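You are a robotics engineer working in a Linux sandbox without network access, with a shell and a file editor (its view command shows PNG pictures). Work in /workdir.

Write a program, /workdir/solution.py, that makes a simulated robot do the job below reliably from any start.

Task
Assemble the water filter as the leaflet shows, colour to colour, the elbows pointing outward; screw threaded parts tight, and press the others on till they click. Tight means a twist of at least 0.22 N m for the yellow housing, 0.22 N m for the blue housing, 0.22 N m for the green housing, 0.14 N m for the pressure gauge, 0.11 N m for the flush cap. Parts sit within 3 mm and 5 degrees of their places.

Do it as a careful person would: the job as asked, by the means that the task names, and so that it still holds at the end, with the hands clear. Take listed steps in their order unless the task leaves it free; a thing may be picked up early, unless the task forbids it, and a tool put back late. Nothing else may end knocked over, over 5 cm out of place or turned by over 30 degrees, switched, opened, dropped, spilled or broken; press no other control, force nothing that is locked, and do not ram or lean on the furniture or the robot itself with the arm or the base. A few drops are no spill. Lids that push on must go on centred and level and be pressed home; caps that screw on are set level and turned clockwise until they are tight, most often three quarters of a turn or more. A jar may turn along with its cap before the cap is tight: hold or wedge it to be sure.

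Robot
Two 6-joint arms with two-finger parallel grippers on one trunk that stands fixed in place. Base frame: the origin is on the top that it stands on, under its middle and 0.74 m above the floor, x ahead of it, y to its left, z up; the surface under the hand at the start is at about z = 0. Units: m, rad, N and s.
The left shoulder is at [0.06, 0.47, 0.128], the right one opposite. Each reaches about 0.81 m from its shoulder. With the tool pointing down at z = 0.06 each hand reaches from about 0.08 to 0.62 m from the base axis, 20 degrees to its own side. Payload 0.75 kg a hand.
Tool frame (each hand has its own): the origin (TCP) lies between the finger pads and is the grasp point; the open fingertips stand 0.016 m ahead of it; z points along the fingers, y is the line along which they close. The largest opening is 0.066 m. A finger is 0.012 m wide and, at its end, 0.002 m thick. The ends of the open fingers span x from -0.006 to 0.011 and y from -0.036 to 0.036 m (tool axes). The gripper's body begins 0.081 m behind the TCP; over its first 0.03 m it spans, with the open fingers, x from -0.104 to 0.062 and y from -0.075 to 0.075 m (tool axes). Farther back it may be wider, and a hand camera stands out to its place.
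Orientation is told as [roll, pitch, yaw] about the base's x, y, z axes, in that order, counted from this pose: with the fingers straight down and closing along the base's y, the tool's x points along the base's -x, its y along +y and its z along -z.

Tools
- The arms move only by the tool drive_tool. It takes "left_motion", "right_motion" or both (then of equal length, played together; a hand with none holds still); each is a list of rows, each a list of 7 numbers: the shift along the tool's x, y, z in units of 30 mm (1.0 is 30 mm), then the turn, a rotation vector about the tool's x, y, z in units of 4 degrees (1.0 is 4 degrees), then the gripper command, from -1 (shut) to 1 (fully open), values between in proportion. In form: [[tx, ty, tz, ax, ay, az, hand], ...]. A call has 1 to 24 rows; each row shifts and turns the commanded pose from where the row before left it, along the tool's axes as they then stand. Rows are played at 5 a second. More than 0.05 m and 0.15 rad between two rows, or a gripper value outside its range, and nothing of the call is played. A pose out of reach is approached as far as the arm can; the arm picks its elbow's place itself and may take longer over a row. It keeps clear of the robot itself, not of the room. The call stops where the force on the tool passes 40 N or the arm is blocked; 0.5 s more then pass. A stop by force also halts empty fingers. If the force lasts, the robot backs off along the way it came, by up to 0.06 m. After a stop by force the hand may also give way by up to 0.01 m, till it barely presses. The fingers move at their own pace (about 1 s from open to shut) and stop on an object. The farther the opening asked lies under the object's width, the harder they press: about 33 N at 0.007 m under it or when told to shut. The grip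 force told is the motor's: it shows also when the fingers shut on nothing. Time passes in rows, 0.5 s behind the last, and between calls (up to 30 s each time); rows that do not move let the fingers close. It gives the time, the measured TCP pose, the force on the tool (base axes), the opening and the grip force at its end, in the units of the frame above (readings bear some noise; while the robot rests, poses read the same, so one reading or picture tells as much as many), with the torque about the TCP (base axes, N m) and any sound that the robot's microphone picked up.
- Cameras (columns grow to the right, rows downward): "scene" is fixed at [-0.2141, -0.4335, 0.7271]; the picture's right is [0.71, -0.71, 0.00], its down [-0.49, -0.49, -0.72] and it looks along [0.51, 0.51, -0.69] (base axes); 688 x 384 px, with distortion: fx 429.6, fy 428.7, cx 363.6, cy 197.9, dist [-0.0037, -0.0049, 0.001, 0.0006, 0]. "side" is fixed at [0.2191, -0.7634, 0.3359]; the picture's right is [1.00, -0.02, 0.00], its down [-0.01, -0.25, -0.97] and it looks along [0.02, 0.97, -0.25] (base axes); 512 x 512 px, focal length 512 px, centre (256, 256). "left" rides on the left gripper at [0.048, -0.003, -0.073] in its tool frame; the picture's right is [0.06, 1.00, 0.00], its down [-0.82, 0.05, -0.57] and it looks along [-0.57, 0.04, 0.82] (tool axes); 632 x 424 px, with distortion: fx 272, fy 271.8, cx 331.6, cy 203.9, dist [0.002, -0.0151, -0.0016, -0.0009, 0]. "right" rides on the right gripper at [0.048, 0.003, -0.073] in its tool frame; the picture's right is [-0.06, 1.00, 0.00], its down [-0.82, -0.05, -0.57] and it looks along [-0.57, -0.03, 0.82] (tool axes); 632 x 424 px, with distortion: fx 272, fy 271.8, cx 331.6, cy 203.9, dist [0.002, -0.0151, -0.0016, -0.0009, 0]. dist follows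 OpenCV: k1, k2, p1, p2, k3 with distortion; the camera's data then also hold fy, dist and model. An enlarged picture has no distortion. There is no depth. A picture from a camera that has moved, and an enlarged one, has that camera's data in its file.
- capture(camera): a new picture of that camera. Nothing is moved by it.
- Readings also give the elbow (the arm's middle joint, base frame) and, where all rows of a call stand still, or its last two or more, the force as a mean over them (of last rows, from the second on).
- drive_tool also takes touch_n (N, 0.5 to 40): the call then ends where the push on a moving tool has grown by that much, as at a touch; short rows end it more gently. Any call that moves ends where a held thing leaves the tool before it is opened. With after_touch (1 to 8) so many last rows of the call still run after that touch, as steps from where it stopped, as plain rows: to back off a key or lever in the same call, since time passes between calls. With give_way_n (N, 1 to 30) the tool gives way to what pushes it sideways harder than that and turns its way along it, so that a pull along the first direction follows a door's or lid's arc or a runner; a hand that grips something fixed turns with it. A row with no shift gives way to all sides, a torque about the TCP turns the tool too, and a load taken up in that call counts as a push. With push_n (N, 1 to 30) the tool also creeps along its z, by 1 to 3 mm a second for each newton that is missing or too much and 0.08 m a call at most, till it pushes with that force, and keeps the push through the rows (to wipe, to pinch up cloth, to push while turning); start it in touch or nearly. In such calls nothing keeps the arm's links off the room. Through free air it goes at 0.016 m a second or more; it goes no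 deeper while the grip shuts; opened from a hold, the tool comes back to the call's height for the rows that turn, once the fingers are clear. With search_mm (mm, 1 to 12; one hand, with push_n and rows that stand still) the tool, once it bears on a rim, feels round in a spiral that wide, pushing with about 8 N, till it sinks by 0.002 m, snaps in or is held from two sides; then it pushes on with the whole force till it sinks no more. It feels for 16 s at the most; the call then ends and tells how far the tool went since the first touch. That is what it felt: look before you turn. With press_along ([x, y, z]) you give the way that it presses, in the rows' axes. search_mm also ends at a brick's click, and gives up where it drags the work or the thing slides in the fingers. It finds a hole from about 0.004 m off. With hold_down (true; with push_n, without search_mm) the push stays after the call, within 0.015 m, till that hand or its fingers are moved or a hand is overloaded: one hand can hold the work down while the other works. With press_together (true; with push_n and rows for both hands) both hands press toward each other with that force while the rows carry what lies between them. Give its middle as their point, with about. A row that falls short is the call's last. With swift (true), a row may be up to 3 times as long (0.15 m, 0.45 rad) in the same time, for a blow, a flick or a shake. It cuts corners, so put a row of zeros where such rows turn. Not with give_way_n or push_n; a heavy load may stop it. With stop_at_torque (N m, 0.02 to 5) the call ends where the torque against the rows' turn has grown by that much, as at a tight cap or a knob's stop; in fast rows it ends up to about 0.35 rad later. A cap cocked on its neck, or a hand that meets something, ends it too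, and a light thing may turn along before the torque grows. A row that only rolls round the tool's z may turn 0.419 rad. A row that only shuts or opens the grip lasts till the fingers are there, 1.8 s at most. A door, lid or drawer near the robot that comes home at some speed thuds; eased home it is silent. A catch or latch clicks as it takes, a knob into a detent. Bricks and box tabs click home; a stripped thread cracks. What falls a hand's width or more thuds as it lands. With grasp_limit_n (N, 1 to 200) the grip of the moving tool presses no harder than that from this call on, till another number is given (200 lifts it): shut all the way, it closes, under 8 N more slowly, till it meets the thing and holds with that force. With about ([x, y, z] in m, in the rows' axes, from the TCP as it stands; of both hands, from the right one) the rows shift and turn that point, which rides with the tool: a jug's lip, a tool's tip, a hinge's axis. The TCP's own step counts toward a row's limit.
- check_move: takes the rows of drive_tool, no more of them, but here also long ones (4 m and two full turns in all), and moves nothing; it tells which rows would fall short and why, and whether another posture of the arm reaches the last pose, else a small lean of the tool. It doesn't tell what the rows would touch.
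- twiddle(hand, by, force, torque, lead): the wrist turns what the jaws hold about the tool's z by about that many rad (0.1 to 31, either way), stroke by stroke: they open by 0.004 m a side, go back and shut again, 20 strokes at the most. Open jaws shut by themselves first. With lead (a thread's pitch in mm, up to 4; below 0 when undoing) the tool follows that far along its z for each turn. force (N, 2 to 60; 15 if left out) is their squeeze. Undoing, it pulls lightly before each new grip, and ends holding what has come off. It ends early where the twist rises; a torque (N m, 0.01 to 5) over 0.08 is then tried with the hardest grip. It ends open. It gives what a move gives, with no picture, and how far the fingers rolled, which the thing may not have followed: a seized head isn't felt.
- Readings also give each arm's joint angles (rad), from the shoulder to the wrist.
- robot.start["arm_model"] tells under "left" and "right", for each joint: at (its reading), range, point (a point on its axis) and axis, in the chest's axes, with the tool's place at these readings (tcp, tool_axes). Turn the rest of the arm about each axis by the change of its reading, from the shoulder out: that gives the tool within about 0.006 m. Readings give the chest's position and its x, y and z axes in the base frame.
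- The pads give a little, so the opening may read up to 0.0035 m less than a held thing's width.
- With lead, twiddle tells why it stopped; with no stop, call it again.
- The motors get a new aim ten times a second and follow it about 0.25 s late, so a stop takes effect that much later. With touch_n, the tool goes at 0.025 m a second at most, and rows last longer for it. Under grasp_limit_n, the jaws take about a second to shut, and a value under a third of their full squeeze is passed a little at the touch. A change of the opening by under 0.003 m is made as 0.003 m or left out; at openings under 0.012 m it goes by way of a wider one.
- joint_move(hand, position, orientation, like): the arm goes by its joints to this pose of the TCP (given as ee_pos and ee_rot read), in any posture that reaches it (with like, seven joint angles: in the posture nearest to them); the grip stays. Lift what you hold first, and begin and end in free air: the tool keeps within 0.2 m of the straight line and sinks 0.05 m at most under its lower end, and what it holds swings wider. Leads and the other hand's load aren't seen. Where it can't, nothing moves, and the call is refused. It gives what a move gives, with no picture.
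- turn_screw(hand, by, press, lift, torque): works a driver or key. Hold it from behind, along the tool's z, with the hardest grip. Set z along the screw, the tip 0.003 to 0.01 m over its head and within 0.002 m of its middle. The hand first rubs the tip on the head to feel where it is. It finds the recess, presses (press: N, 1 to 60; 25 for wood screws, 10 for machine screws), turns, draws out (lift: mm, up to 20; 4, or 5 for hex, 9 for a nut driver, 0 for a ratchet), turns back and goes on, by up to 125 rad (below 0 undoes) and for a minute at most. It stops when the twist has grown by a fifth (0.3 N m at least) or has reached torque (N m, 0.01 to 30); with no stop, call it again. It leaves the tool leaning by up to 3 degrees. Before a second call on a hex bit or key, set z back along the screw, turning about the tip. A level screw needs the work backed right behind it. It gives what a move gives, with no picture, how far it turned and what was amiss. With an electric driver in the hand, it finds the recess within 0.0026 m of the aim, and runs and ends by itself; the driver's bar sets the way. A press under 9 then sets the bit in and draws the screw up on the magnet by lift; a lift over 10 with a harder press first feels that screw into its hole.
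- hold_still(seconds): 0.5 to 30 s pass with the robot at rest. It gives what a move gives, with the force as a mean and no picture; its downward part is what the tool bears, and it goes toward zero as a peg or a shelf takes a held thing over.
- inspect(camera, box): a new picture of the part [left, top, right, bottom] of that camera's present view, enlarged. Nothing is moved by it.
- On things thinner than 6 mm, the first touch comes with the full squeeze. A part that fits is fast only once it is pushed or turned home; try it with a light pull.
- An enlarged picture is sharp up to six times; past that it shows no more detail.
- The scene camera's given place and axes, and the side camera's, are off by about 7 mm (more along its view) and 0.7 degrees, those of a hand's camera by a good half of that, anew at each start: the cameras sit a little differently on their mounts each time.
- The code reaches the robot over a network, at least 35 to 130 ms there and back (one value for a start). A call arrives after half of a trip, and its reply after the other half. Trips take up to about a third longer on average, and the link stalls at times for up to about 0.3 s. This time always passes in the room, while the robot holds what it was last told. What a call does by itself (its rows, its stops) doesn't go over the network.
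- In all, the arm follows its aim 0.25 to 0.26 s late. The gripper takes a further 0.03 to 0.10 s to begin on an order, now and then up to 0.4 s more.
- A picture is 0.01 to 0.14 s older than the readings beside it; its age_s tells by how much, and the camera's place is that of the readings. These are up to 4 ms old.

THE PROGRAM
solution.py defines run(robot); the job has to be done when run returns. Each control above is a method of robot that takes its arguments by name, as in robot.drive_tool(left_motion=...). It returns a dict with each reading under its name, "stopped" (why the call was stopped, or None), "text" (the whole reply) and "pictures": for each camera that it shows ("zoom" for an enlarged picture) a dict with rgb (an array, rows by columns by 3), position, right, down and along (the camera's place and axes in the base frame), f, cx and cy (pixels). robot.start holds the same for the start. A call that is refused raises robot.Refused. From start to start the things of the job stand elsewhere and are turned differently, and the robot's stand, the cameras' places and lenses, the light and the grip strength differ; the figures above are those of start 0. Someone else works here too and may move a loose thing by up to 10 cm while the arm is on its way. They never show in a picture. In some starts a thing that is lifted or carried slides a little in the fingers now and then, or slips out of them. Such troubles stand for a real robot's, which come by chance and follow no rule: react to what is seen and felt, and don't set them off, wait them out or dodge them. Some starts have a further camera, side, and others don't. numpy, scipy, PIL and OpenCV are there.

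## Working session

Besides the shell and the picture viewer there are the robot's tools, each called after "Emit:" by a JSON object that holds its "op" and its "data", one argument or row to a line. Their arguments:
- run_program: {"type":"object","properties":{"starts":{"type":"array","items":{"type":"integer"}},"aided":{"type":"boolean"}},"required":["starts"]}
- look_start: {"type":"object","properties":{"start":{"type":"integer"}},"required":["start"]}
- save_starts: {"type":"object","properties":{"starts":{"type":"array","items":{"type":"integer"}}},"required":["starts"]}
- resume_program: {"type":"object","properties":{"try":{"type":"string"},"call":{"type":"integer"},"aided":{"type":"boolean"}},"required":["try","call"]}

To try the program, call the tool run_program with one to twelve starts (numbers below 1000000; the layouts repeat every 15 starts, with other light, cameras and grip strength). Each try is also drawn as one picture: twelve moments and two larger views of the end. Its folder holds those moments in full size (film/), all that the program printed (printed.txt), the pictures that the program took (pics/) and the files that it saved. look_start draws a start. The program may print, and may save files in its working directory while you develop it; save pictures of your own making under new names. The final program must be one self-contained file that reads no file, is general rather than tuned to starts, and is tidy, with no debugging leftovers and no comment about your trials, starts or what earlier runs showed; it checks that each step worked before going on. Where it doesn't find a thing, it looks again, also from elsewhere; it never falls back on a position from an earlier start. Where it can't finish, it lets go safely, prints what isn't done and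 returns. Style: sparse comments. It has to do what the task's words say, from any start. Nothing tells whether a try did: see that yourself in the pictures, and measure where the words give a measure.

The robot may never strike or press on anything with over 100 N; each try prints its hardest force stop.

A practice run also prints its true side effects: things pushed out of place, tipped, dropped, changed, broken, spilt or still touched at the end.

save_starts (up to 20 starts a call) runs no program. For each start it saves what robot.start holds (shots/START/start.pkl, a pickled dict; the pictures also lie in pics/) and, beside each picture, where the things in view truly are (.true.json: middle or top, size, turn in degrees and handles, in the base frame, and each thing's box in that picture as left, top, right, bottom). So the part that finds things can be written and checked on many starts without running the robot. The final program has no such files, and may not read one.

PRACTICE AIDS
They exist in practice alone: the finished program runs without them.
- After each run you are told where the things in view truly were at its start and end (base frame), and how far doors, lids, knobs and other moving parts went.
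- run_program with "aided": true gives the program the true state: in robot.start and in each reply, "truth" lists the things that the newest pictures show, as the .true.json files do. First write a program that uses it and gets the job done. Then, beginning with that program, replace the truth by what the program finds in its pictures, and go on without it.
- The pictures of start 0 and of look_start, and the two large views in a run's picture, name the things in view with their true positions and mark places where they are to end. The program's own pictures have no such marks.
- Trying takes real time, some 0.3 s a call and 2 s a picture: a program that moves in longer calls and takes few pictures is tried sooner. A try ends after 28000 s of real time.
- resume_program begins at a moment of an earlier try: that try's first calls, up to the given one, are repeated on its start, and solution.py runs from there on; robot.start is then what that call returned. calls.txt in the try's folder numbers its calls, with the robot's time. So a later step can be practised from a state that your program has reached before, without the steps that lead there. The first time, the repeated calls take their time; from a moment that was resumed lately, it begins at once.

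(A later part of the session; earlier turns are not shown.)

```bash
cd /workdir; cat src/80_job.py src/90_run.py
```

```text
class Job:
    PITCH = 0.002

    def __init__(self, robot):
        self.seats = leaflet_steps()
        self.bench = Bench(robot, [seat.name for seat in self.seats])
        self.arm = self.part = self.grip = None

    def holding(self):
        width = self.part.shape.width
        return max(0.4 * width, width - 0.006) < self.arm.opening < (self.part.opening - 0.005 if self.part.fallen else width + 0.004)

    def see(self, spread=0.005, rise=0.0015):
        """Measures the part where it stands."""
        part, view = self.part, self.bench.picture(self.arm, self.part)
        spreads = [spread, spread, rise, 1e-4, 1e-4, 0.2 if part.shape.period or part.fallen else 1e-4]
        steps = (0, -1.8 * spread, 1.8 * spread)
        fit = best_fit(view, part.shape, part.pose, spreads, [(x, y, 0, 0, 0, 0) for x in steps for y in steps], pivot=part.middle)
        log('   see', fit.pose.minus(part.pose) * 1000, fit.count, fit.share); dbg(view, part, fit.pose, 'see')
        if fit.count < 15 or fit.share < 0.25:
            raise Trouble('it is not where it was')
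        part.pose = fit.pose

    def see_in_hand(self, seat=None):
        """Measures the part in the fingers and, near its seat, the hand against the manifold."""
        arm, shape, bench = self.arm, self.part.shape, self.bench
        if not self.holding():
            raise Trouble('it is not in the fingers')
        view, tool = bench.picture(arm, self.part), arm.tool
        spreads = np.array([0.003, 0.0007, 0.003, min(0.008, shape.sway), shape.sway, 0.1 if shape.period > np.pi else 1e-4])
        slides = [np.r_[tool.R @ (x, 0, z), tool.R @ Y * sway * shape.sway]
                  for z in (0, 0.004, 0.008) for x, sway in ((0, 0), (0.004, 0), (-0.004, 0), (0, 1.5), (0, -1.5))]
        held = Fit(view, shape, tool @ self.grip, spreads * [0.3, 1, 0.3, 1, 0.4, 1], (5, 3, 2), tool(PAD), tool.R)
        slid = best_fit(view, shape, tool @ self.grip, spreads, slides, pivot=tool(PAD), axes=tool.R)
        fit = slid if slid.count > 1.15 * held.count + 5 else held
        log('   in hand', (tool.inv @ fit.pose).minus(self.grip) * 1000, fit.count, fit.share, held.count, slid.count)
        if fit.count < 12 or fit.share < 0.2:
            dbg(view, self.part, fit.pose, 'lost')
            if seat:
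                raise Trouble('it has slid in the fingers')
            return
        self.grip = tool.inv @ fit.pose
        dbg(view, self.part, fit.pose, 'hand', tp=tool.p, tR=tool.R)
        if seat:
            base = seat.base.part if seat.base else None
            hide_fingers(view, arm)
            for other in bench.parts:
                if other is self.part or other.pose and other.shape is not RING and not base:
                    view.hide((fit.pose if other is self.part else other.pose)(other.shape.skin))
            looks, pose = (base.shape, base.pose) if base else (lambda eye: DISCS, bench.manifold)
            mark = Fit(view, looks, pose, [0.002, 0.002, 0.0002 if base else 0.002] + [0.003] * 3, (6, 3, 2), tool.p)
            log('   fix', (pose @ mark.pose.inv @ tool).minus(tool) * 1000, mark.count, mark.share)
            if mark.count >= 15:
                arm.fix = (pose @ mark.pose.inv @ tool).minus(arm.chain.pose(arm.q + arm.offsets))
            if base: dbg(view, base, mark.pose, 'base')

    def clear_of(self, pose, hand):
        """The lift that takes the fingers off the part."""
        return Z * (pose(self.part.shape.hull)[:, 2].max() + 0.025 - (pose @ hand)(PAD)[2])

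    def grip_pose(self, hand):
        """The tool's pose for a grip, kept from digging into what the part lies on."""
        tool = self.part.pose @ hand
        lowest = tool(hand_points(self.part.opening)[-8:])[:, 2].min()
        return tool if self.bench.on_rack(self.part.pose) else tool.moved(Z * max(0, self.part.floor - lowest))

    def close_on(self, hand):
        """Brings the open fingers down round the part and shuts them."""
        arm, part = self.arm, self.part
        arm.width, up = part.opening, self.clear_of(part.pose, hand)
        for _ in range(3):
            hover = (part.pose @ hand).moved(up)
            self.bench.travel(arm, arm.within_reach(hover, hover(PAD)) or hover)
            self.see()
            if norm((part.pose @ hand)(PAD) + up - arm.tool(PAD)) < 0.006:
                break
        arm.lower(self.grip_pose(hand), PAD, 0.002)
        self.see(0.002)
        if norm(self.grip_pose(hand)(PAD) - arm.tool(PAD)) > 0.0018:
            arm.lower(self.grip_pose(hand), PAD, 0.0012)
        arm.jaws(0)
        found = hand.inv.nudged((arm.tool.inv @ part.pose).minus(hand.inv) * [1, 0, 1, 0, 1, part.shape.period > np.pi])
        log('   shut', arm.opening * 1000, found.minus(hand.inv) * 1000)
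        self.grip = found
        if not self.holding():
            raise Trouble('the fingers missed it')

    def take(self, leg):
        self.bench.use(leg.arm)
        self.arm = leg.arm
        self.arm.fix = np.zeros(6)
        self.close_on(leg.hand)
        if not self.part.threaded:
            self.arm.move(self.arm.tool.moved(Z * 0.02), 0.01)
            self.see_in_hand()

    def at(self, target, rise=0.0):
        return target.moved(Z * rise) @ self.grip.inv

    def carry(self, target, rise):
        goal = self.at(target, rise)
        self.bench.travel(self.arm, self.arm.within_reach(goal, goal(self.grip.p)) or goal, [self.part], self.grip(self.part.shape.skin))

    def let_go(self, pose):
        arm, shape = self.arm, self.part.shape
        arm.relax()
        arm.jaws(0.014 if shape is RING else self.part.opening)
        self.part.pose, self.grip = pose, None
        arm.move(arm.tool.moved(self.clear_of(pose, pose.inv @ arm.tool)), 0.012)

    def set_down(self, target):
        self.carry(target, 0.02)
        self.see_in_hand()
        self.arm.move(self.at(target, -0.002), 0.004, touching=True)
        self.let_go(target.nudged((self.arm.tool @ self.grip).minus(target) * [1, 1, 0, 0, 0, 1]))

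    def height(self, target):
        return self.arm.tool(self.grip.p)[2] - target.p[2]

    def enter(self, seat, target):
        """Lowers the part onto its pin or neck; gives the place to aim at."""
        arm = self.arm
        self.carry(target, seat.passing + 0.02)
        self.see_in_hand(seat)
        if seat.passing > seat.entry:
            above = self.at(target, seat.passing + 0.006)
            arm.move(arm.within_reach(above, above(self.grip.p)) or above, 0.005)
            arm.move(self.at(target, seat.passing - 0.012), 0.004, touching=True)
            if self.height(target) > seat.passing - 0.005:
                raise Trouble('it does not go over the cartridge')
        for attempt in range(8):
            aim = target.moved(heading(attempt * 2.4) * 0.001 * (attempt > 1))
            arm.move(self.at(aim, seat.entry + 0.012), 0.008)
            self.see_in_hand(seat)
            if self.part.shape is RING:
                if arm.lower(self.at(target, NECK + 0.002 + max(0, TIP - self.grip.p[2])), self.grip.p):
                    return target
                continue
            arm.lower(self.at(aim, seat.entry + 0.003), self.grip.p)
            arm.move(self.at(aim, seat.entry - 0.003), 0.002, touching=True, rest=1)
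            first = self.height(target)
            log('   touch', (arm.tool(self.grip.p) - target.p) * 1000, arm.force, tr(self.part.name))
            if seat.passing > seat.entry:
                return aim
            arm.push(arm.joints_for(self.at(aim, seat.entry - 0.009)), self.grip.p, 2)
            log('   probe', (arm.tool(self.grip.p) - target.p) * 1000, arm.force, tr(self.part.name))
            if self.height(target) < min(first - 0.002, seat.entry - 0.004) and norm((arm.tool(self.grip.p) - aim.p)[:2]) < 0.0035:
                return aim
        raise Trouble('it does not go on')

    def bear_down(self, goal, point, pushes, steer=0.0):
        """Presses a point of the tool down with each force and sideways shift in turn, until the click."""
        arm, drift = self.arm, np.zeros(3)
        out = unit((goal.p - arm.chain.shoulder) * [1, 1, 0])
        for force, ahead, aside in pushes:
            if 'snap' in arm.heard:
                break
            try:
                arm.push(arm.joints_for(goal.moved(drift + ahead * out + aside * np.cross(Z, out))), point, force)
            except Trouble:
                break
            miss = goal(point) - arm.tool(point)
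            if 'snap' not in arm.heard and (norm(miss[:2]) > 0.007 or miss[2] > 0.008):
                raise Trouble('it slides off its pin')
            drift += steer * miss * [1, 1, 0]
            log('   push', force, ahead, aside, (arm.tool(point) - goal(point)) * 1000, arm.force, arm.heard, tr(self.part.name))

    def press(self, seat, aim, hand):
        arm, shape = self.arm, self.part.shape
        pushes = [(force, 0, 0) for force in (4, 9, 14, 19, 24) if not shape.period]
        if seat.entry > 0.015:
            pushes += [(28, 0, 0)] + [(30, *shift) for shift in ((0.003, 0), (-0.003, 0), (0.006, 0), (-0.006, 0), (0, 0.008), (0, -0.008), (0, 0))]
        self.bear_down(self.at(aim, 0.002), self.grip.p, pushes)
        R = arm.tool.R
        self.let_go(aim)
        if 'snap' not in arm.heard:
            self.align(aim, hand)
            if self.part.pose.p[2] - aim.p[2] > seat.entry - 0.003:
                raise Trouble('it has not gone onto its pin')
            arm.jaws(0, 15)
            top = Pose(aim.p + Z * (shape.height + 0.001), R) @ Pose(-Z * TIP)
            arm.lower(top.moved(Z * 0.006), Z * TIP, 0.001)
            self.bear_down(top, Z * TIP, [(force, 0, 0) for force in (4, 8, 12, 16, 20, 24, 28, 32, 35)], 0.7)
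            arm.relax()
            arm.move(top.moved(Z * 0.01))
            arm.jaws(shape.opening)
        if 'snap' not in arm.heard:
            raise Trouble('it does not click')
        if abs(self.see_seated(aim)[5]) > 0.08:
            raise Trouble('it has clicked on askew')

    def align(self, home, hand):
        """Turns a part on its pin until it points the right way; once clicked on it no longer turns."""
        arm = self.arm
        for _ in range(5):
            error = self.see_seated(home)[5]
            if abs(error) < 0.03:
                return
            arm.lower(self.part.pose @ hand, PAD, 0.001)
            arm.jaws(0, 15)
            self.turn(arm.tool, home.p, error, touching=True, rest=1)
            self.let_go(self.part.pose)
        raise Trouble('it does not point the right way')

    def drop_ring(self, home):
        """Lets a ring fall round its neck. One that hangs is pushed in at its low side and down at its high side."""
        arm = self.arm
        self.let_go(home)
        for _ in range(4):
            if self.see_seated(home)[2] < 0.0028 and self.part.pose.tilt < 0.13:
                return
            low, planner = unit(self.part.pose.R[:, 2] * [1, 1, 0]), Planner(self.bench, self.part)
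            tips = min((Pose(home.p + Z * 0.025, tool_axes(bearing(low) + side)) @ Pose(-Z * TIP) for side in (np.pi / 2, -np.pi / 2)),
                       key=lambda tool: planner.cost(arm, tool))
            arm.jaws(0, 15)
            for out, stroke in ((0.039, [(0.039, 0.022), (0.028, 0.0235), (0.034, 0.022)]), (-0.026, [(-0.026, 0.021)])):
                self.bench.travel(arm, tips.moved(low * out))
                arm.lower(tips.moved(low * out - Z * 0.005), Z * TIP, 0.001)
                for reach, depth in (*stroke, (out, 0)):
                    arm.move(tips.moved(low * reach - Z * depth), 0.004, touching=True)
            arm.jaws(0.04)
        raise Trouble('it hangs on the neck')

    def turn(self, start, centre, angle, force=0, **options):
        """Turns the hand clockwise from a pose about an upright axis, following the thread; False at a stop."""
        parts = np.linspace(0, angle, 2 + int(abs(angle) / 0.12))[1:]
        way = [start.spun(centre, -Z * part).moved(-Z * max(part, 0) * self.PITCH / (2 * np.pi)) for part in parts]
        way = map(self.arm.joints_for, way)
        return self.arm.follow([q + force * self.arm.give(q, PAD) for q in way], **options)

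    def tighten(self, centre, twist):
        """Winds the wrist up in small steps with the hardest grip; True once the part bears the twist."""
        arm = self.arm
        arm.jaws(0)
        start, lead = arm.tool, arm.aim - arm.q
        for angle in np.arange(1, 11) * 0.015:
            arm.command([arm.joints_for(start.spun(centre, -Z * angle)) + lead], rest=1)
            log('   tighten', angle, arm.twist, (arm.tool.minus(start)[5] + angle) * 1000)
            if arm.twist > twist and arm.tool.minus(start)[5] + angle > 0.025:
                return True
        return False

    def screw(self, seat, aim, lean):
        arm, part, home = self.arm, self.part, self.bench.manifold @ seat.local
        yaw, length = Planner(self.bench, part).stroke(arm, home, lean)
        hand, rise = part.shape.hand(yaw, lean), np.clip(self.height(home), 0, seat.entry)
        start, tight = self.at(aim, rise), False
        log('   stroke', yaw, length)
        for _ in range(int(40 / max(length, 0.7))):
            part.threaded, part.pose = True, home.moved(Z * rise)
            arm.jaws(0, 0.5 / part.shape.width)
            if not self.holding():
                raise Trouble('the fingers missed it')
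            self.grip = arm.tool.inv @ part.pose
            free = self.turn(start, home.p, length, 3, touching=True, stop_at_torque=0.18)
            log('   turned', free, arm.twist, (arm.tool(self.grip.p) - home.p) * 1000, tr(part.name))
            tight = (not free or arm.twist > 0.2) and self.tighten(home.p, 0.15 + 1.5 * seat.twist)
            if tight:
                break
            rise = np.clip(self.height(home), 0, rise)
            arm.relax()
            arm.jaws(part.shape.opening)
            start = home.moved(Z * rise) @ hand
            done = (bearing(start.R[:, 1]) - bearing(arm.tool.R[:, 1]) + 0.3) % (2 * np.pi) - 0.3
            self.turn(start.spun(home.p, -Z * done), home.p, -done)
            arm.lower(start, PAD, 0.001, 0.006)
        self.let_go(home)
        rise = self.see_seated(home)[2]
        part.threaded = rise < seat.entry - 0.002
        if not tight or rise > 0.0035:
            raise Trouble('it does not screw down tight')

    def see_seated(self, home):
        """Measures how far the part is off its place, from elsewhere if the first look is unclear."""
        arm, part, bench = self.arm, self.part, self.bench
        tilt = 0.15 if part.shape is RING else 1e-4
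        spreads = [0.0006 + 0.01 * tilt] * 2 + [0.004, tilt, tilt, 0.2 if part.shape.period else 1e-4]
        hung = [np.r_[0.004 * low + 0.007 * Z, 0.3 * np.cross(Z, low)] for low in (X, Y, -X, -Y)]
        starts = [np.zeros(6)] + (hung if part.shape is RING else [np.r_[0.006 * Z, 0, 0, 0]])
        for sight in (None, (0, 0.3), (1.2, 0.2), (-1.2, 0.2)):
            view = bench.look(arm, part.middle, *sight, home.p[2] + part.shape.height + 0.04) if sight else bench.picture(arm)
            fit = view and best_fit(view, part.shape, home, spreads, starts, pivot=home(part.shape.middle))
            if fit: log('   seated', fit.pose.minus(home) * 1000, fit.count, fit.share, tr(part.name)); dbg(view, part, fit.pose, 'seated')
            if fit and fit.count >= 25 and fit.share >= (0.45 if part.shape is RING else 0.22):
                part.pose = fit.pose
                return fit.pose.minus(home)
        raise Trouble('it is not on its seat')

    def fetch(self, seat):
        """Gets the part into a grip that suits its seat, standing it up or handing it over on the table if need be."""
        for _ in range(7):
            leg = Planner(self.bench, self.part).plan(seat)
            self.take(leg)
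            if leg.final:
                return leg
            self.set_down(leg.target)
        raise Trouble('no hand gets it to its seat')

    def fit(self, seat):
        home = self.bench.manifold @ seat.local
        loose = [part for part in self.bench.parts if part.name == seat.name and part.pose and not part.seat]
        if not loose:
            raise Trouble('it was not found')
        self.part = part = min(loose, key=lambda p: norm(p.pose.p - home.p))
        leg = self.fetch(seat)
        self.arm.heard = ''
        aim = leg.target if part.threaded else self.enter(seat, leg.target)
        if seat.twist:
            self.screw(seat, aim, leg.lean)
        elif part.shape is RING:
            self.drop_ring(aim)
        else:
            self.press(seat, aim, leg.hand)
        log('END', seat.label, tr(part.name))
        part.pose, part.seat, seat.part, self.part = leg.target, seat, part, None

    def put_away(self):
        """Takes the part in the fingers back to the table."""
        arm, part = self.arm, self.part
        R = part.pose.R if part.fallen else np.eye(3)
        arm.move(arm.tool.moved(Z * 0.02), 0.005)
        part.pose = Pose(arm.tool(self.grip.p), R)
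        cost, target = min(Planner(self.bench, part).resting_places(arm, self.grip.inv, R), key=first_item, default=(np.inf, None))
        if cost == np.inf:
            raise Trouble('no room to put it down')
        self.set_down(target)

    def free_hand(self):
        if self.part and self.arm:
            self.bench.mishaps.append((self.arm, self.arm.tool))
            if self.grip and self.holding() and not self.part.threaded:
                self.put_away()
            else:
                self.arm.relax()
                self.arm.jaws(self.part.opening)
        self.part = self.arm = self.grip = None

    def work(self):
        """Does the steps in their order; after any trouble the hand is freed and the parts are found anew."""
        unsure = not self.bench.surveyed
        for seat in self.seats:
            for _ in range(6):
                try:
                    if unsure:
                        self.free_hand()
                        self.bench.start_up()
                        self.bench.survey()
                    unsure = False
                    if not seat.part:
                        save((self, None)); log('STEP', seat.label)
                        self.fit(seat)
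                    break
                except (Trouble, self.bench.robot.Refused) as trouble:
                    log('TROUBLE', seat.label, trouble, tr(seat.name))
                    print(f'{seat.label}: {trouble}')
                    unsure = True
            else:
                return

    def finish(self):
        """Lets go, takes both hands clear and tells what is not done."""
        for step, *arguments in ((self.free_hand,), *((self.bench.park, arm) for arm in self.bench.arms)):
            try:
                step(*arguments)
            except (Trouble, self.bench.robot.Refused) as trouble:
                print(f'clearing the hands: {trouble}')
        left = [seat.label for seat in self.seats if not seat.part]
        print('Not done: ' + ', '.join(left) if left else 'The filter is assembled.')


def run(robot):
    job = Job(robot)
    try:
        job.work()
    finally:
        job.finish()
```

```bash
cd /workdir; cat src/30_vision.py src/40_parts.py
```

```text
# Colours relative to the manifold's white.
COLOURS = {'yellow': [(0.97, 0.80, 0.26), (0.80, 0.58, 0.15)], 'orange': [(0.92, 0.46, 0.19), (0.75, 0.31, 0.11)],
           'red': [(0.85, 0.17, 0.16), (0.55, 0.09, 0.07)], 'green': [(0.22, 0.60, 0.35), (0.18, 0.42, 0.19)],
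           'teal': [(0.17, 0.62, 0.62), (0.18, 0.45, 0.40)], 'blue': [(0.20, 0.40, 0.73), (0.20, 0.30, 0.46)],
           'wood': [(0.91, 0.72, 0.47), (0.62, 0.45, 0.28)], 'plain': [(1, 1, 1), (0.8, 0.74, 0.68)]}
# What gloss or shade may make of a colour.
AKIN = {'red': 'orange', 'orange': 'red', 'green': 'teal', 'teal': 'green', 'grey': 'black'}
HUES = unit(np.array([c for pair in COLOURS.values() for c in pair], np.float32))


def ramp(value, low, high):
    return np.clip((value - low) / (high - low), 0, 1)


def classify(rgb):
    """How much each colour of an array belongs to each named class."""
    near = unit(rgb + np.float32(0.004)) @ HUES.T
    weight = np.exp((near - near.max(-1, keepdims=True)) * 260)
    share = (weight[..., ::2] + weight[..., 1::2]) / weight.sum(-1, keepdims=True)
    level = rgb.max(-1)
    vivid = ramp(level - rgb.min(-1), 0.07, 0.13)
    black = (1 - ramp(level, 0.24, 0.34)) * (1 - vivid)
    out = {name: share[..., i] * (1 - black) for i, name in enumerate(COLOURS)}
    out.update(black=black, white=out['plain'] * ramp(level, 0.56, 0.70), grey=out['plain'] * (1 - ramp(level, 0.60, 0.74)))
    return out


class View:
    """An undistorted, white-balanced picture and the pose of its camera."""

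    def __init__(self, picture, white=None):
        self.size = np.array(picture['rgb'].shape[1::-1])
        self.focal = np.array([picture['f'], picture.get('fy', picture['f'])])
        self.centre = np.array([picture['cx'], picture['cy']]) - 0.5
        image = picture['rgb'].astype(np.float32)
        if 'dist' in picture:
            K = np.array([[self.focal[0], 0, self.centre[0]], [0, self.focal[1], self.centre[1]], [0, 0, 1]])
            maps = cv2.initUndistortRectifyMap(K, np.array(picture['dist'], float), None, K, tuple(self.size), cv2.CV_32FC1)
            image = np.maximum(cv2.remap(image, *maps, cv2.INTER_CUBIC, borderMode=cv2.BORDER_REPLICATE), 0)
        self.raw = image
        self.balance(self.guess_white() if white is None else white)
        axes = np.array([picture[k] for k in ('right', 'down', 'along')]).T
        self.pose = Pose(picture['position'], Rotation.from_matrix(axes).as_matrix())
        self.hidden = np.zeros(image.shape[:2], np.float32)

    def guess_white(self):
        pixels = self.raw[::3, ::3].reshape(-1, 3)
        return np.median(pixels[pixels.min(1) >= np.percentile(pixels.min(1), 98)], 0)

    def balance(self, white):
        self.white = np.array(white, np.float32)
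        self.image = self.raw / self.white
        self._classes = None

    @property
    def classes(self):
        if self._classes is None:
            self._classes = {name: np.uint8(255 * layer) for name, layer in classify(cv2.GaussianBlur(self.image, (0, 0), 0.7)).items()}
        return self._classes

    def project(self, points):
        local = (points - self.pose.p) @ self.pose.R
        return self.centre + self.focal * local[..., :2] / np.maximum(local[..., 2:], 0.004)

    def on_level(self, pixels, height):
        flat = (np.asarray(pixels, float) - self.centre) / self.focal
        rays = np.concatenate([flat, np.ones(flat.shape[:-1] + (1,))], -1) @ self.pose.R.T
        return self.pose.p + rays * (height - self.pose.p[2]) / np.minimum(rays[..., 2:], -0.02)

    def sample(self, layer, pixels, outside=0.0):
        grid = pixels.reshape(len(pixels), -1, 2).astype(np.float32)
        found = cv2.remap(layer, grid[..., 0], grid[..., 1], cv2.INTER_LINEAR, borderValue=(outside,) * 3)
        return found.reshape(pixels.shape[:-1] + layer.shape[2:])

    def free(self, pixels):
        return self.sample(self.hidden, pixels, 1.0) < 0.5

    def hide(self, points, margin=2):
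        hull = cv2.convexHull(np.clip(self.project(points), -9000, 9000).astype(np.int32))
        cv2.fillConvexPoly(self.hidden, hull, 1.0)
        if margin:
            cv2.polylines(self.hidden, [hull], True, 1.0, 2 * margin)


class Outline:
    """Points on edges of a body, with each edge's direction, its outer side and the colours on both sides."""

    def __init__(self, rough=0.0):
        self.rough = rough
        self.points, self.along, self.outward, self.inner, self.outer = [], [], [], [], []

    def add(self, points, along, outward, inner, outer=None, keep=None):
        keep = np.ones(len(points), bool) if keep is None else keep
        for store, value in ((self.points, points), (self.along, along), (self.outward, outward)):
            store.extend(np.broadcast_to(value, points.shape)[keep])
        self.inner += [inner] * int(keep.sum())
        self.outer += [outer] * int(keep.sum())
        return self

    def circle(self, centre, radius, inner, outer=None, count=48):
        out = heading(np.arange(count) * 2 * np.pi / count)
        return self.add(np.asarray(centre) + radius * out, np.cross(Z, out), out, inner, outer)


def find_edges(view, outline, pose, reach):
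    """Searches across the predicted edges; gives body points, found pixels, normals and the number looked for."""
    if not outline.points:
        return np.zeros((0, 3)), np.zeros((0, 2)), np.zeros((0, 2)), 0
    points = np.array(outline.points)
    pixels = view.project(pose(points))
    along = unit(view.project(pose(points + 1e-4 * np.array(outline.along))) - pixels)
    normals = along[:, ::-1] * [1, -1]
    out = view.project(pose(points + 1e-4 * np.array(outline.outward))) - pixels
    normals *= np.where((out * normals).sum(1) < 0, -1, 1)[:, None]
    steps = np.arange(-reach - 3, reach + 3.1, 0.5)
    track = pixels[:, None] + steps[:, None] * normals[:, None]
    profile, free = view.sample(view.image, track), view.free(track)
    before, after = (profile[:, :-12] + profile[:, 2:-10]) / 2, (profile[:, 12:] + profile[:, 10:-2]) / 2
    inner, outer = classify(before), classify(after)
    for side in (inner, outer):
        side.update({name: side[name] + side[other] for name, other in AKIN.items()})
    gain = after.sum(2) / (before.sum(2) + 0.01)
    inner['hole'], outer['hole'] = ramp(gain, 1.25, 1.7), 0 * gain
    inner['dial'], outer['dial'] = inner['plain'], ramp(gain, 0.85, 1)
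    match = np.zeros(before.shape[:2])
    for i, (a, b) in enumerate(zip(outline.inner, outline.outer)):
        match[i] = inner[a][i] * (outer[b][i] if b else 1 - outer[a][i] * (0.5 if a == 'grey' else 1))
    change = after - before
    contrast = np.linalg.norm(change, axis=2)
    slope = ((profile[:, 8:-4] - profile[:, 4:-8]) * unit(change)).sum(2)
    valid = free[:, :-12] & free[:, 12:] & (match > 0.35) & (contrast > 0.09) & (slope > 0.3 * contrast)
    score = valid * match * np.sqrt(np.maximum(slope, 0)) * (1 - 0.4 * np.abs(steps[6:-6]) / (reach + 1))
    best, rows = score.argmax(1), np.arange(len(points))
    window = best[:, None] + np.arange(1, 12)
    rise = np.maximum((np.diff(profile[rows[:, None], window], axis=1) * change[rows, best][:, None]).sum(2), 0) ** 2 + 1e-12
    offset = (rise * (steps[window[:, 1:]] - 0.25)).sum(1) / rise.sum(1)
    found = score[rows, best] > 0
    visible = free[:, len(steps) // 2 - 5] & free[:, len(steps) // 2 + 5]
    return points[found], (pixels + offset[:, None] * normals)[found], normals[found], int(visible.sum())


class Fit:
    """A body's pose found from its edges. Twists are about the pivot, spread is the guess's uncertainty."""

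    def __init__(self, view, shape, guess, spread, reaches=(8, 4, 2), pivot=None, axes=np.eye(3), start=None):
        pivot = guess.p if pivot is None else pivot
        to_body = guess.inv @ Pose(pivot)
        prior = np.kron(np.eye(2), axes.T) / np.array(spread)[:, None]
        frame, home = (start or guess) @ to_body, Pose(pivot)
        self.count, self.share, self.information = 0, 0.0, np.zeros((6, 6))
        for reach in reaches:
            pose = frame @ to_body.inv
            outline = shape(pose.inv(view.pose.p))
            points, pixels, normals, wanted = find_edges(view, outline, pose, reach)
            slack = outline.rough * view.focal[0] / norm(frame.p - view.pose.p) if outline.rough else 0
            if len(points) < 6:
                self.count, self.share = 0, 0.0
                break
            for scale in np.hypot(np.geomspace(reach / 2, max(0.35, reach / 8), 5), slack):
                world = (frame @ to_body.inv)(points)
                miss = ((pixels - view.project(world)) * normals).sum(1)
                local = (world - view.pose.p) @ view.pose.R
                gain = normals * view.focal / local[:, 2:]
                pull = np.c_[gain, -(gain * local[:, :2]).sum(1) / local[:, 2]] @ view.pose.R.T
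                J = np.c_[pull, np.cross(world - frame.p, pull)]
                weight = 1 / (1 + (miss / scale) ** 2) ** 1.5 / max(scale, 0.6) ** 2
                # Blur and glare shift all edges outward or inward alike, which says nothing of the distance.
                common = weight / (weight.sum() + 4)
                pulls = (J - common @ J) * weight[:, None]
                self.information = pulls.T @ J
                step = np.linalg.solve(self.information + prior.T @ prior, pulls.T @ miss - prior.T @ prior @ frame.minus(home))
                frame = frame.nudged(step)
            miss -= J @ step
            self.inliers = points[np.abs(miss - np.clip(common @ miss, -0.5, 0.5)) < 0.9 + slack]
            self.count = len(self.inliers)
            self.share = self.count / max(wanted, len(points), 1)
        self.pose = frame @ to_body.inv
        self.merit = self.count - 1.5 * norm(prior @ frame.minus(home)) ** 2


def best_fit(view, shape, guess, spread, twists, **options):
    """Fits from several first guesses and keeps the likeliest."""
    fits = [Fit(view, shape, guess, spread, (12, 6, 3, 2), start=guess.nudged(twist), **options) for twist in twists]
    return max(fits, key=lambda fit: fit.merit)


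DECK, RACK, NECK = 0.036, 0.027, 0.0135
NECKS = {'yellow': (0, 0.092), 'blue': (0, 0), 'green': (0, -0.092)}
PORTS = {'orange': (-0.072, 0.124), 'black': (-0.072, 0.062), 'white': (-0.072, 0), 'grey': (-0.072, -0.062), 'teal': (-0.072, -0.124)}
DISCS = Outline()
for _colour, _place in NECKS.items():
    DISCS.circle((*_place, DECK), 0.0339, _colour, 'white', 64)
for _colour, _place in PORTS.items():
    DISCS.circle((*_place, DECK), 0.0139, _colour, 'white', 32)


def blobs(layer, least):
    mask = cv2.morphologyEx((layer > 127).astype(np.uint8), cv2.MORPH_CLOSE, np.ones((5, 5), np.uint8))
    hulls = [cv2.convexHull(c) for c in cv2.findContours(mask, cv2.RETR_EXTERNAL, cv2.CHAIN_APPROX_SIMPLE)[0]]
    moments = [m for m in map(cv2.moments, hulls) if m['m00'] >= least]
    return [(m['m10'] / m['m00'], m['m01'] / m['m00']) for m in moments]


def balance_on_deck(view, manifold):
    spots = np.array([(x, y, DECK) for x in (-0.048, -0.040, 0.030) for y in np.linspace(-0.14, 0.14, 29)])
    pixels = view.project(manifold(spots))
    seen = view.sample(view.raw, pixels)[view.free(pixels)]
    seen = seen[np.abs(unit(seen / view.white) - 3 ** -0.5).max(1) < 0.08]
    if len(seen) >= 12:
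        view.balance(np.median(seen[seen.sum(1) >= 0.8 * np.percentile(seen.sum(1), 80)], 0))


def search_manifold(view):
    """Finds the manifold anywhere in a picture from its blue and green discs."""
    spots = {c: [view.on_level(p, DECK) for p in blobs(view.classes[c], 60)] for c in ('blue', 'green')}
    best = None
    for blue in spots['blue']:
        for green in spots['green']:
            if abs(norm(blue - green) - 0.092) < 0.025:
                guess = Pose(blue * [1, 1, 0], turn(Z * (bearing(blue - green) - np.pi / 2)))
                fit = Fit(view, lambda eye: DISCS, guess, [0.01] * 3 + [0.05] * 3, (14, 10, 7, 4, 2), guess((0, 0, DECK)))
                if fit.count > 70 and fit.share > 0.3 and (best is None or fit.count > best.count):
                    best = fit
    return best and best.pose


class Calibration:
    """Finds the manifold's place, the joints' offsets and the cameras' mounts from views of the manifold."""
    ARM_SPREAD = np.array([0.03, 0.015, 0.015, 0.05, 0.04, 0.05] + [0.0045] * 3 + [0.008] * 3)

    def __init__(self, arms):
        self.arms, self.manifold, self.views = list(arms), None, []
        self.mounts = [arm.mount for arm in self.arms]
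        self.values = np.zeros((len(self.arms), 12))

    def add(self, arm, camera, information):
        """camera: its pose in the manifold's frame."""
        noise = np.linalg.inv(information + np.eye(6)) + np.diag([0.0005] * 3 + [0.0015] * 3) ** 2
        self.views.append((self.arms.index(arm), arm.q.copy(), camera, np.linalg.cholesky(np.linalg.inv(noise)).T))
        for _ in range(3):
            self.improve()

    def improve(self):
        size = 4 + self.values.size
        weights = np.r_[1, 1, 1 / 0.003, 1, np.tile(1 / self.ARM_SPREAD, len(self.arms))]
        rows, misses = [np.diag(weights)], [-weights * np.r_[0, 0, self.manifold.p[2], 0, self.values.ravel()]]
        for index, q, seen, root in self.views:
            arm = self.arms[index]
            tool, seen = arm.chain.pose(q + arm.offsets), self.manifold @ seen
            camera = tool @ arm.mount
            J = np.zeros((6, size))
            J[:3, :3], J[:, 3] = -np.eye(3), -np.r_[np.cross(Z, seen.p - self.manifold.p), Z]
            J[:, 4 + 12 * index:16 + 12 * index] = np.c_[arm.chain.jacobian(q + arm.offsets, camera.p), np.kron(np.eye(2), tool.R)]
            miss = root @ seen.minus(camera)
            trust = 1 / np.sqrt(1 + miss @ miss / 100)
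            rows.append(trust * root @ J)
            misses.append(trust * miss)
        step = np.linalg.lstsq(np.concatenate(rows), np.concatenate(misses), rcond=None)[0]
        self.manifold = self.manifold.nudged(np.r_[step[:3], 0, 0, step[3]])
        self.values += step[4:].reshape(self.values.shape)
        for arm, mount, values in zip(self.arms, self.mounts, self.values):
            arm.offsets, arm.mount = values[:6].copy(), mount.nudged(values[6:])


class Lathe:
    """A turned piece: (radius, height) corners in mm from foot to top, each with the colour of the face after it.

    flank: how far from its axis the eye has to be, per height, to make out its edges.
    """

    def __init__(self, corners, pose=Pose(), flank=0.0):
        self.flank = flank
        self.corners = np.array([c[:2] for c in corners]) / 1000
        self.colours, self.pose = [c[2] for c in corners], pose
        self.faces = unit(np.diff(self.corners, axis=0))
        self.normals = self.faces[:, ::-1] * [1, -1]

    def contains(self, points):
        local = self.pose.inv(points)
        radius, inside = np.hypot(local[..., 0], local[..., 1]), np.zeros(points.shape[:-1], bool)
        for (r0, z0), (r1, z1) in zip(self.corners, self.corners[1:]):
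            if z1 > z0:
                inside |= (local[..., 2] > z0) & (local[..., 2] <= z1) & (radius < r0 + (r1 - r0) * (local[..., 2] - z0) / (z1 - z0) - 3e-4)
        return inside & (local[..., 2] > self.corners[0, 1] + 3e-4) & (local[..., 2] < self.corners[-1, 1] - 3e-4)

    def edges(self, eye):
        eye, R = self.pose.inv(eye), self.pose.R.T
        usable = [c is not None and np.hypot(*eye[:2]) >= self.flank * abs(eye[2]) for c in self.colours]
        for i, (r, z) in enumerate(self.corners[1:-1]):
            count = int(np.clip(r * 6000, 28, 72))
            out = heading(np.arange(count) * 2 * np.pi / count)
            points = r * out + Z * z
            normals = [n[0] * out + n[1] * Z for n in self.normals[i:i + 2]]
            seen = [((eye - points) * n).sum(1) > 0 for n in normals]
            convex = self.faces[i + 1] @ self.normals[i] < -0.1
            for k in (0, 1):
                if usable[i + k]:
                    face = self.faces[i + k] * (1 - 2 * k)
                    other = self.colours[i + 1 - k]
                    rim = seen[k] & (~seen[1 - k] & convex | seen[1 - k] & (other != self.colours[i + k]) & (k == 0 or not usable[i]))
                    yield self.pose(points[rim]), np.cross(Z, out[rim]) @ R, (face[0] * out[rim] + face[1] * Z) @ R, self.colours[i + k]
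        for i, (nr, nz) in enumerate(self.normals):
            (r, z), length = self.corners[i], norm(self.corners[i + 1] - self.corners[i])
            cosine = (nr * r + nz * (z - eye[2])) / (nr * np.hypot(*eye[:2]) + 1e-12)
            if usable[i] and abs(cosine) < 1 and length > 0.0035:
                for out in heading(bearing(eye) + np.arccos(cosine) * np.array([1, -1])):
                    face = self.faces[i, 0] * out + self.faces[i, 1] * Z
                    points = r * out + Z * z + np.arange(0.001, length - 0.0005, 0.0015)[:, None] * face
                    yield self.pose(points), np.tile(face @ R, (len(points), 1)), np.tile((nr * out + nz * Z) @ R, (len(points), 1)), self.colours[i]


class Washer:
    def __init__(self, inner, outer, thickness, colour):
        self.radii, self.thickness, self.colour = (inner, outer), thickness, colour

    def contains(self, points):
        radius = np.hypot(points[..., 0], points[..., 1])
        return (radius > self.radii[0] + 3e-4) & (radius < self.radii[1] - 3e-4) & (np.abs(points[..., 2] - 0.002) < 0.001)

    def edges(self, eye):
        out = heading(np.arange(72) * np.pi / 36)
        core, along = np.mean(self.radii) * out + Z * 0.002, np.cross(Z, out)
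        for side in (1, -1):
            outward = side * unit(np.cross(along, eye - core))
            wide = np.sign((outward * out).sum(1))[:, None] * out * np.diff(self.radii)
            yield core + (wide + np.sign(outward[:, 2:]) * Z * self.thickness) / 2, along, outward, self.colour


class Block:
    """A box with rounded edges."""

    def __init__(self, centre, half, rounding, colour):
        self.centre, self.half, self.rounding, self.colour = np.array(centre), np.array(half), rounding, colour

    def contains(self, points):
        return np.linalg.norm(np.maximum(np.abs(points - self.centre) - self.half + self.rounding, 0), axis=-1) < self.rounding - 3e-4

    def edges(self, eye):
        core, axes = self.half - self.rounding, np.eye(3)
        for i in range(3):
            for a, b in ((a * axes[i - 1], b * axes[i - 2]) for a in (1, -1) for b in (1, -1)):
                corner = self.centre + (a + b) * core
                outward = unit(np.cross(axes[i], eye - corner))
                outward *= np.sign(outward @ (a + b))
                if min(outward @ a, outward @ b) > 0:
                    points = corner + self.rounding * outward + np.arange(-core[i], core[i], 0.0012)[:, None] * axes[i]
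                    yield points, np.tile(axes[i], (len(points), 1)), np.tile(outward, (len(points), 1)), self.colour


class Shape:
    """A part's looks and how it is held. Its origin is the middle of its foot; a spout or blade lies along x.

    level: the height of its most telling cross-section. sway: how far it may swing between the pads. ease: how far
    the hand may lean with it. falls: each way it can lie, as its tilt and the side that it tilts to, in degrees.
    rough: the depth of its flutes.
    """

    def __init__(self, pieces, colour, radius, height, level, hold, width=None, boxes=None, period=0, sway=0.06, ease=0.35, falls=(), rough=0.0):
        self.pieces, self.colour, self.radius, self.height, self.level, self.hold = pieces, colour, radius, height, level, hold
        self.width, self.period, self.sway, self.ease, self.rough = width or 2 * radius, period, sway, ease, rough
        self.opening = min(MAX_OPEN, self.width + 0.02)
        self.boxes = boxes or [((0, 0, 0), (0, 0, height), radius)]
        self.skin = np.concatenate([circles(swell, np.linspace(low[2], high[2], 2 + int((high[2] - low[2]) / 0.025))) + (x, 0, 0)
                                    for low, high, swell in self.boxes for x in {low[0], high[0]}])
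        self.span, self.middle = np.hypot(*self.skin[:, :2].T).max(), Z * height / 2
        across = np.arange(-self.span, self.span, 0.001)
        cloud = lattice(across, across, np.arange(0.0005, height, 0.001))
        cloud = cloud[self.contains(cloud)]
        self.hull = cloud[ConvexHull(cloud).vertices]
        self.rests = [Pose()] + [self.resting(turn(Y * tilt) @ turn(-Z * side)) for tilt, side in np.radians(falls)]

    def resting(self, R):
        """The pose with these axes that lies on a floor, its middle over the origin."""
        return Pose(-R @ self.middle * [1, 1, 0] + Z * (0.0005 - (self.hull @ R[2]).min()), R)

    def turns(self, rest, step):
        """The turns about the upright that make a resting part look different."""
        return np.arange(0, (2 * np.pi if np.sin(rest.tilt) > 0.1 else self.period or step) - 1e-6, step)

    def contains(self, points):
        return np.any([piece.contains(points) for piece in self.pieces], axis=0)

    def __call__(self, eye):
        outline = Outline(self.rough)
        for piece in self.pieces:
            for points, along, outward, colour in piece.edges(eye):
                if len(points):
                    ray = points[:, None] + np.r_[1:12, 12:110:4][:, None] / 1000 * unit(eye - points)[:, None]
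                    outline.add(points, along, outward, colour, keep=~self.contains(ray).any(1))
        return outline

    def hand(self, yaw, lean, aside=0.0):
        """The tool's pose, in the part's frame, for a grip."""
        return Pose(Z * self.hold + heading(yaw) * 0.003 * (lean < 0), tool_axes(yaw, lean)) @ Pose(Y * aside - PAD)


def cartridge(c):
    band = {'yellow': 'white', 'blue': 'black', 'green': None}[c]
    body = Lathe([(0, 0, c), (15.9, 0, c), (15.9, 20.5, band), (15.9, 39.7, c), (15.9, 69.8, band), (15.9, 86, c), (15.9, 95, c),
                  (12.8, 100, c), (0, 100, c)])
    return Shape([body], c, 0.016, 0.1, 0.093, 0.042, ease=0.1, falls=[(90, 0)])


def housing(c):
    cap = Lathe([(0, 99, c), (26.6, 99, c), (26.6, 111.3, c), (24.6, 115.8, c), (0, 115.8, c)])
    nipple = Lathe([(0, 116, None), (4, 116, 'white'), (4, 124.8, 'white'), (3, 125.8, 'white'), (0, 125.8, None)])
    collar = Lathe([(0, 0, None), (26.8, 0, c), (26.8, 21, None), (0, 21, None)], flank=0.8)
    boxes = [((0, 0, 0), (0, 0, 0.116), 0.027), ((0, 0, 0.116), (0, 0, 0.126), 0.004)]
    return Shape([cap, nipple, collar], c, 0.027, 0.126, 0.11, 0.107, boxes=boxes, sway=0.004, ease=0.05, falls=[(90, 0)], rough=0.0004)


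def elbow(c):
    spout = Lathe([(0, 9, c), (6.4, 9, c), (6.4, 20.3, None), (5.8, 20.3, 'white'), (5.8, 23.8, 'white'), (0, 23.8, None)],
                  Pose(Z * 0.027, turn(Y * np.pi / 2)))
    body = Lathe([(0, 0, c), (11.6, 0, c), (11.6, 17, c), (10.5, 17, c), (10.5, 33.8, c), (8.4, 37, c), (0, 37, c)])
    boxes = [((0, 0, 0), (0, 0, 0.037), 0.012), ((0.017, 0, 0.02), (0.017, 0, 0.034), 0.008)]
    return Shape([body, spout], c, 0.012, 0.037, 0.027, 0.025, 0.021, boxes, 2 * np.pi, 0.03, falls=[(95, 80), (95, -80), (180, 0)])


def knob(c, radius, height, bevel, hold):
    body = Lathe([(0, 0, 'hole'), (4, 0, c), (radius, 0, c), (radius, height - bevel, c), (radius - bevel, height, c), (0, height, c)])
    return Shape([body], c, radius / 1000, height / 1000, 0.77 * height / 1000, hold, sway=0.02, falls=[(90, 0), (180, 0)])


def gauge():
    body = Lathe([(0, 0, None), (12, 0, None), (12, 16.3, 'grey'), (20, 16.3, 'grey'), (20, 32, None), (18, 32, 'dial'), (0, 32, None)])
    return Shape([body], 'plain', 0.02, 0.032, 0.0315, 0.024, sway=0.02, falls=[(64, 0), (90, 0), (180, 0)])


def tap():
    hub = Lathe([(0, 0, 'black'), (11.7, 0, 'black'), (11.7, 16.2, 'black'), (0, 16.2, None)])
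    blade = Block((0, 0, 0.0231), (0.0197, 0.0058, 0.0069), 0.003, 'black')
    boxes = [((0, 0, 0), (0, 0, 0.017), 0.012), ((-0.015, 0, 0.017), (0.015, 0, 0.03), 0.006)]
    return Shape([hub, blade], 'black', 0.012, 0.03, 0.025, 0.026, 0.012, boxes, np.pi, 0.03, falls=[(114, 90), (90, 69), (90, -69), (63, 0), (180, 0)])


RING = Shape([Washer(0.0221, 0.0274, 0.0031, 'black')], 'black', 0.0275, 0.004, 0.002, 0.0045, 0.005)
SHAPES = {'seal ring': RING, 'vent cap': knob('red', 8.7, 17, 1.7, 0.011), 'flush cap': knob('grey', 12.7, 22, 3.2, 0.013),
          'pressure gauge': gauge(), 'tap grip': tap(), 'orange elbow': elbow('orange'), 'teal elbow': elbow('teal')}
for _colour in NECKS:
    SHAPES[_colour + ' cartridge'], SHAPES[_colour + ' housing'] = cartridge(_colour), housing(_colour)


class Part:
    def __init__(self, name, pose=None):
        self.name, self.shape, self.pose = name, SHAPES[name], pose
        self.seat, self.threaded = None, False

    @property
    def fallen(self):
        return self.shape is not RING and self.pose.tilt > 0.5

    @property
    def opening(self):
        return min(MAX_OPEN, 2 * self.shape.span + 0.02) if self.fallen else self.shape.opening

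    @property
    def solids(self):
        return [solid(self.pose, *box) for box in self.shape.boxes]

    @property
    def middle(self):
        return self.pose(self.shape.middle)

    @property
    def floor(self):
        return self.pose(self.shape.hull)[:, 2].min() - 0.0005


def finger_points(opening):
    """Corners of both fingers in the tool's frame."""
    sections = [(0.0065, 0, 0.003, TIP + 0.0005), (0.018, 0.002, 0.017, -0.014), (0.03, 0.004, 0.026, -0.046), (0.025, 0.004, 0.028, -0.075)]
    one = np.array([(s * half, opening / 2 + y, z) for half, *ys, z in sections for y in ys for s in (1, -1)])
    return one, one * [1, -1, 1]
```

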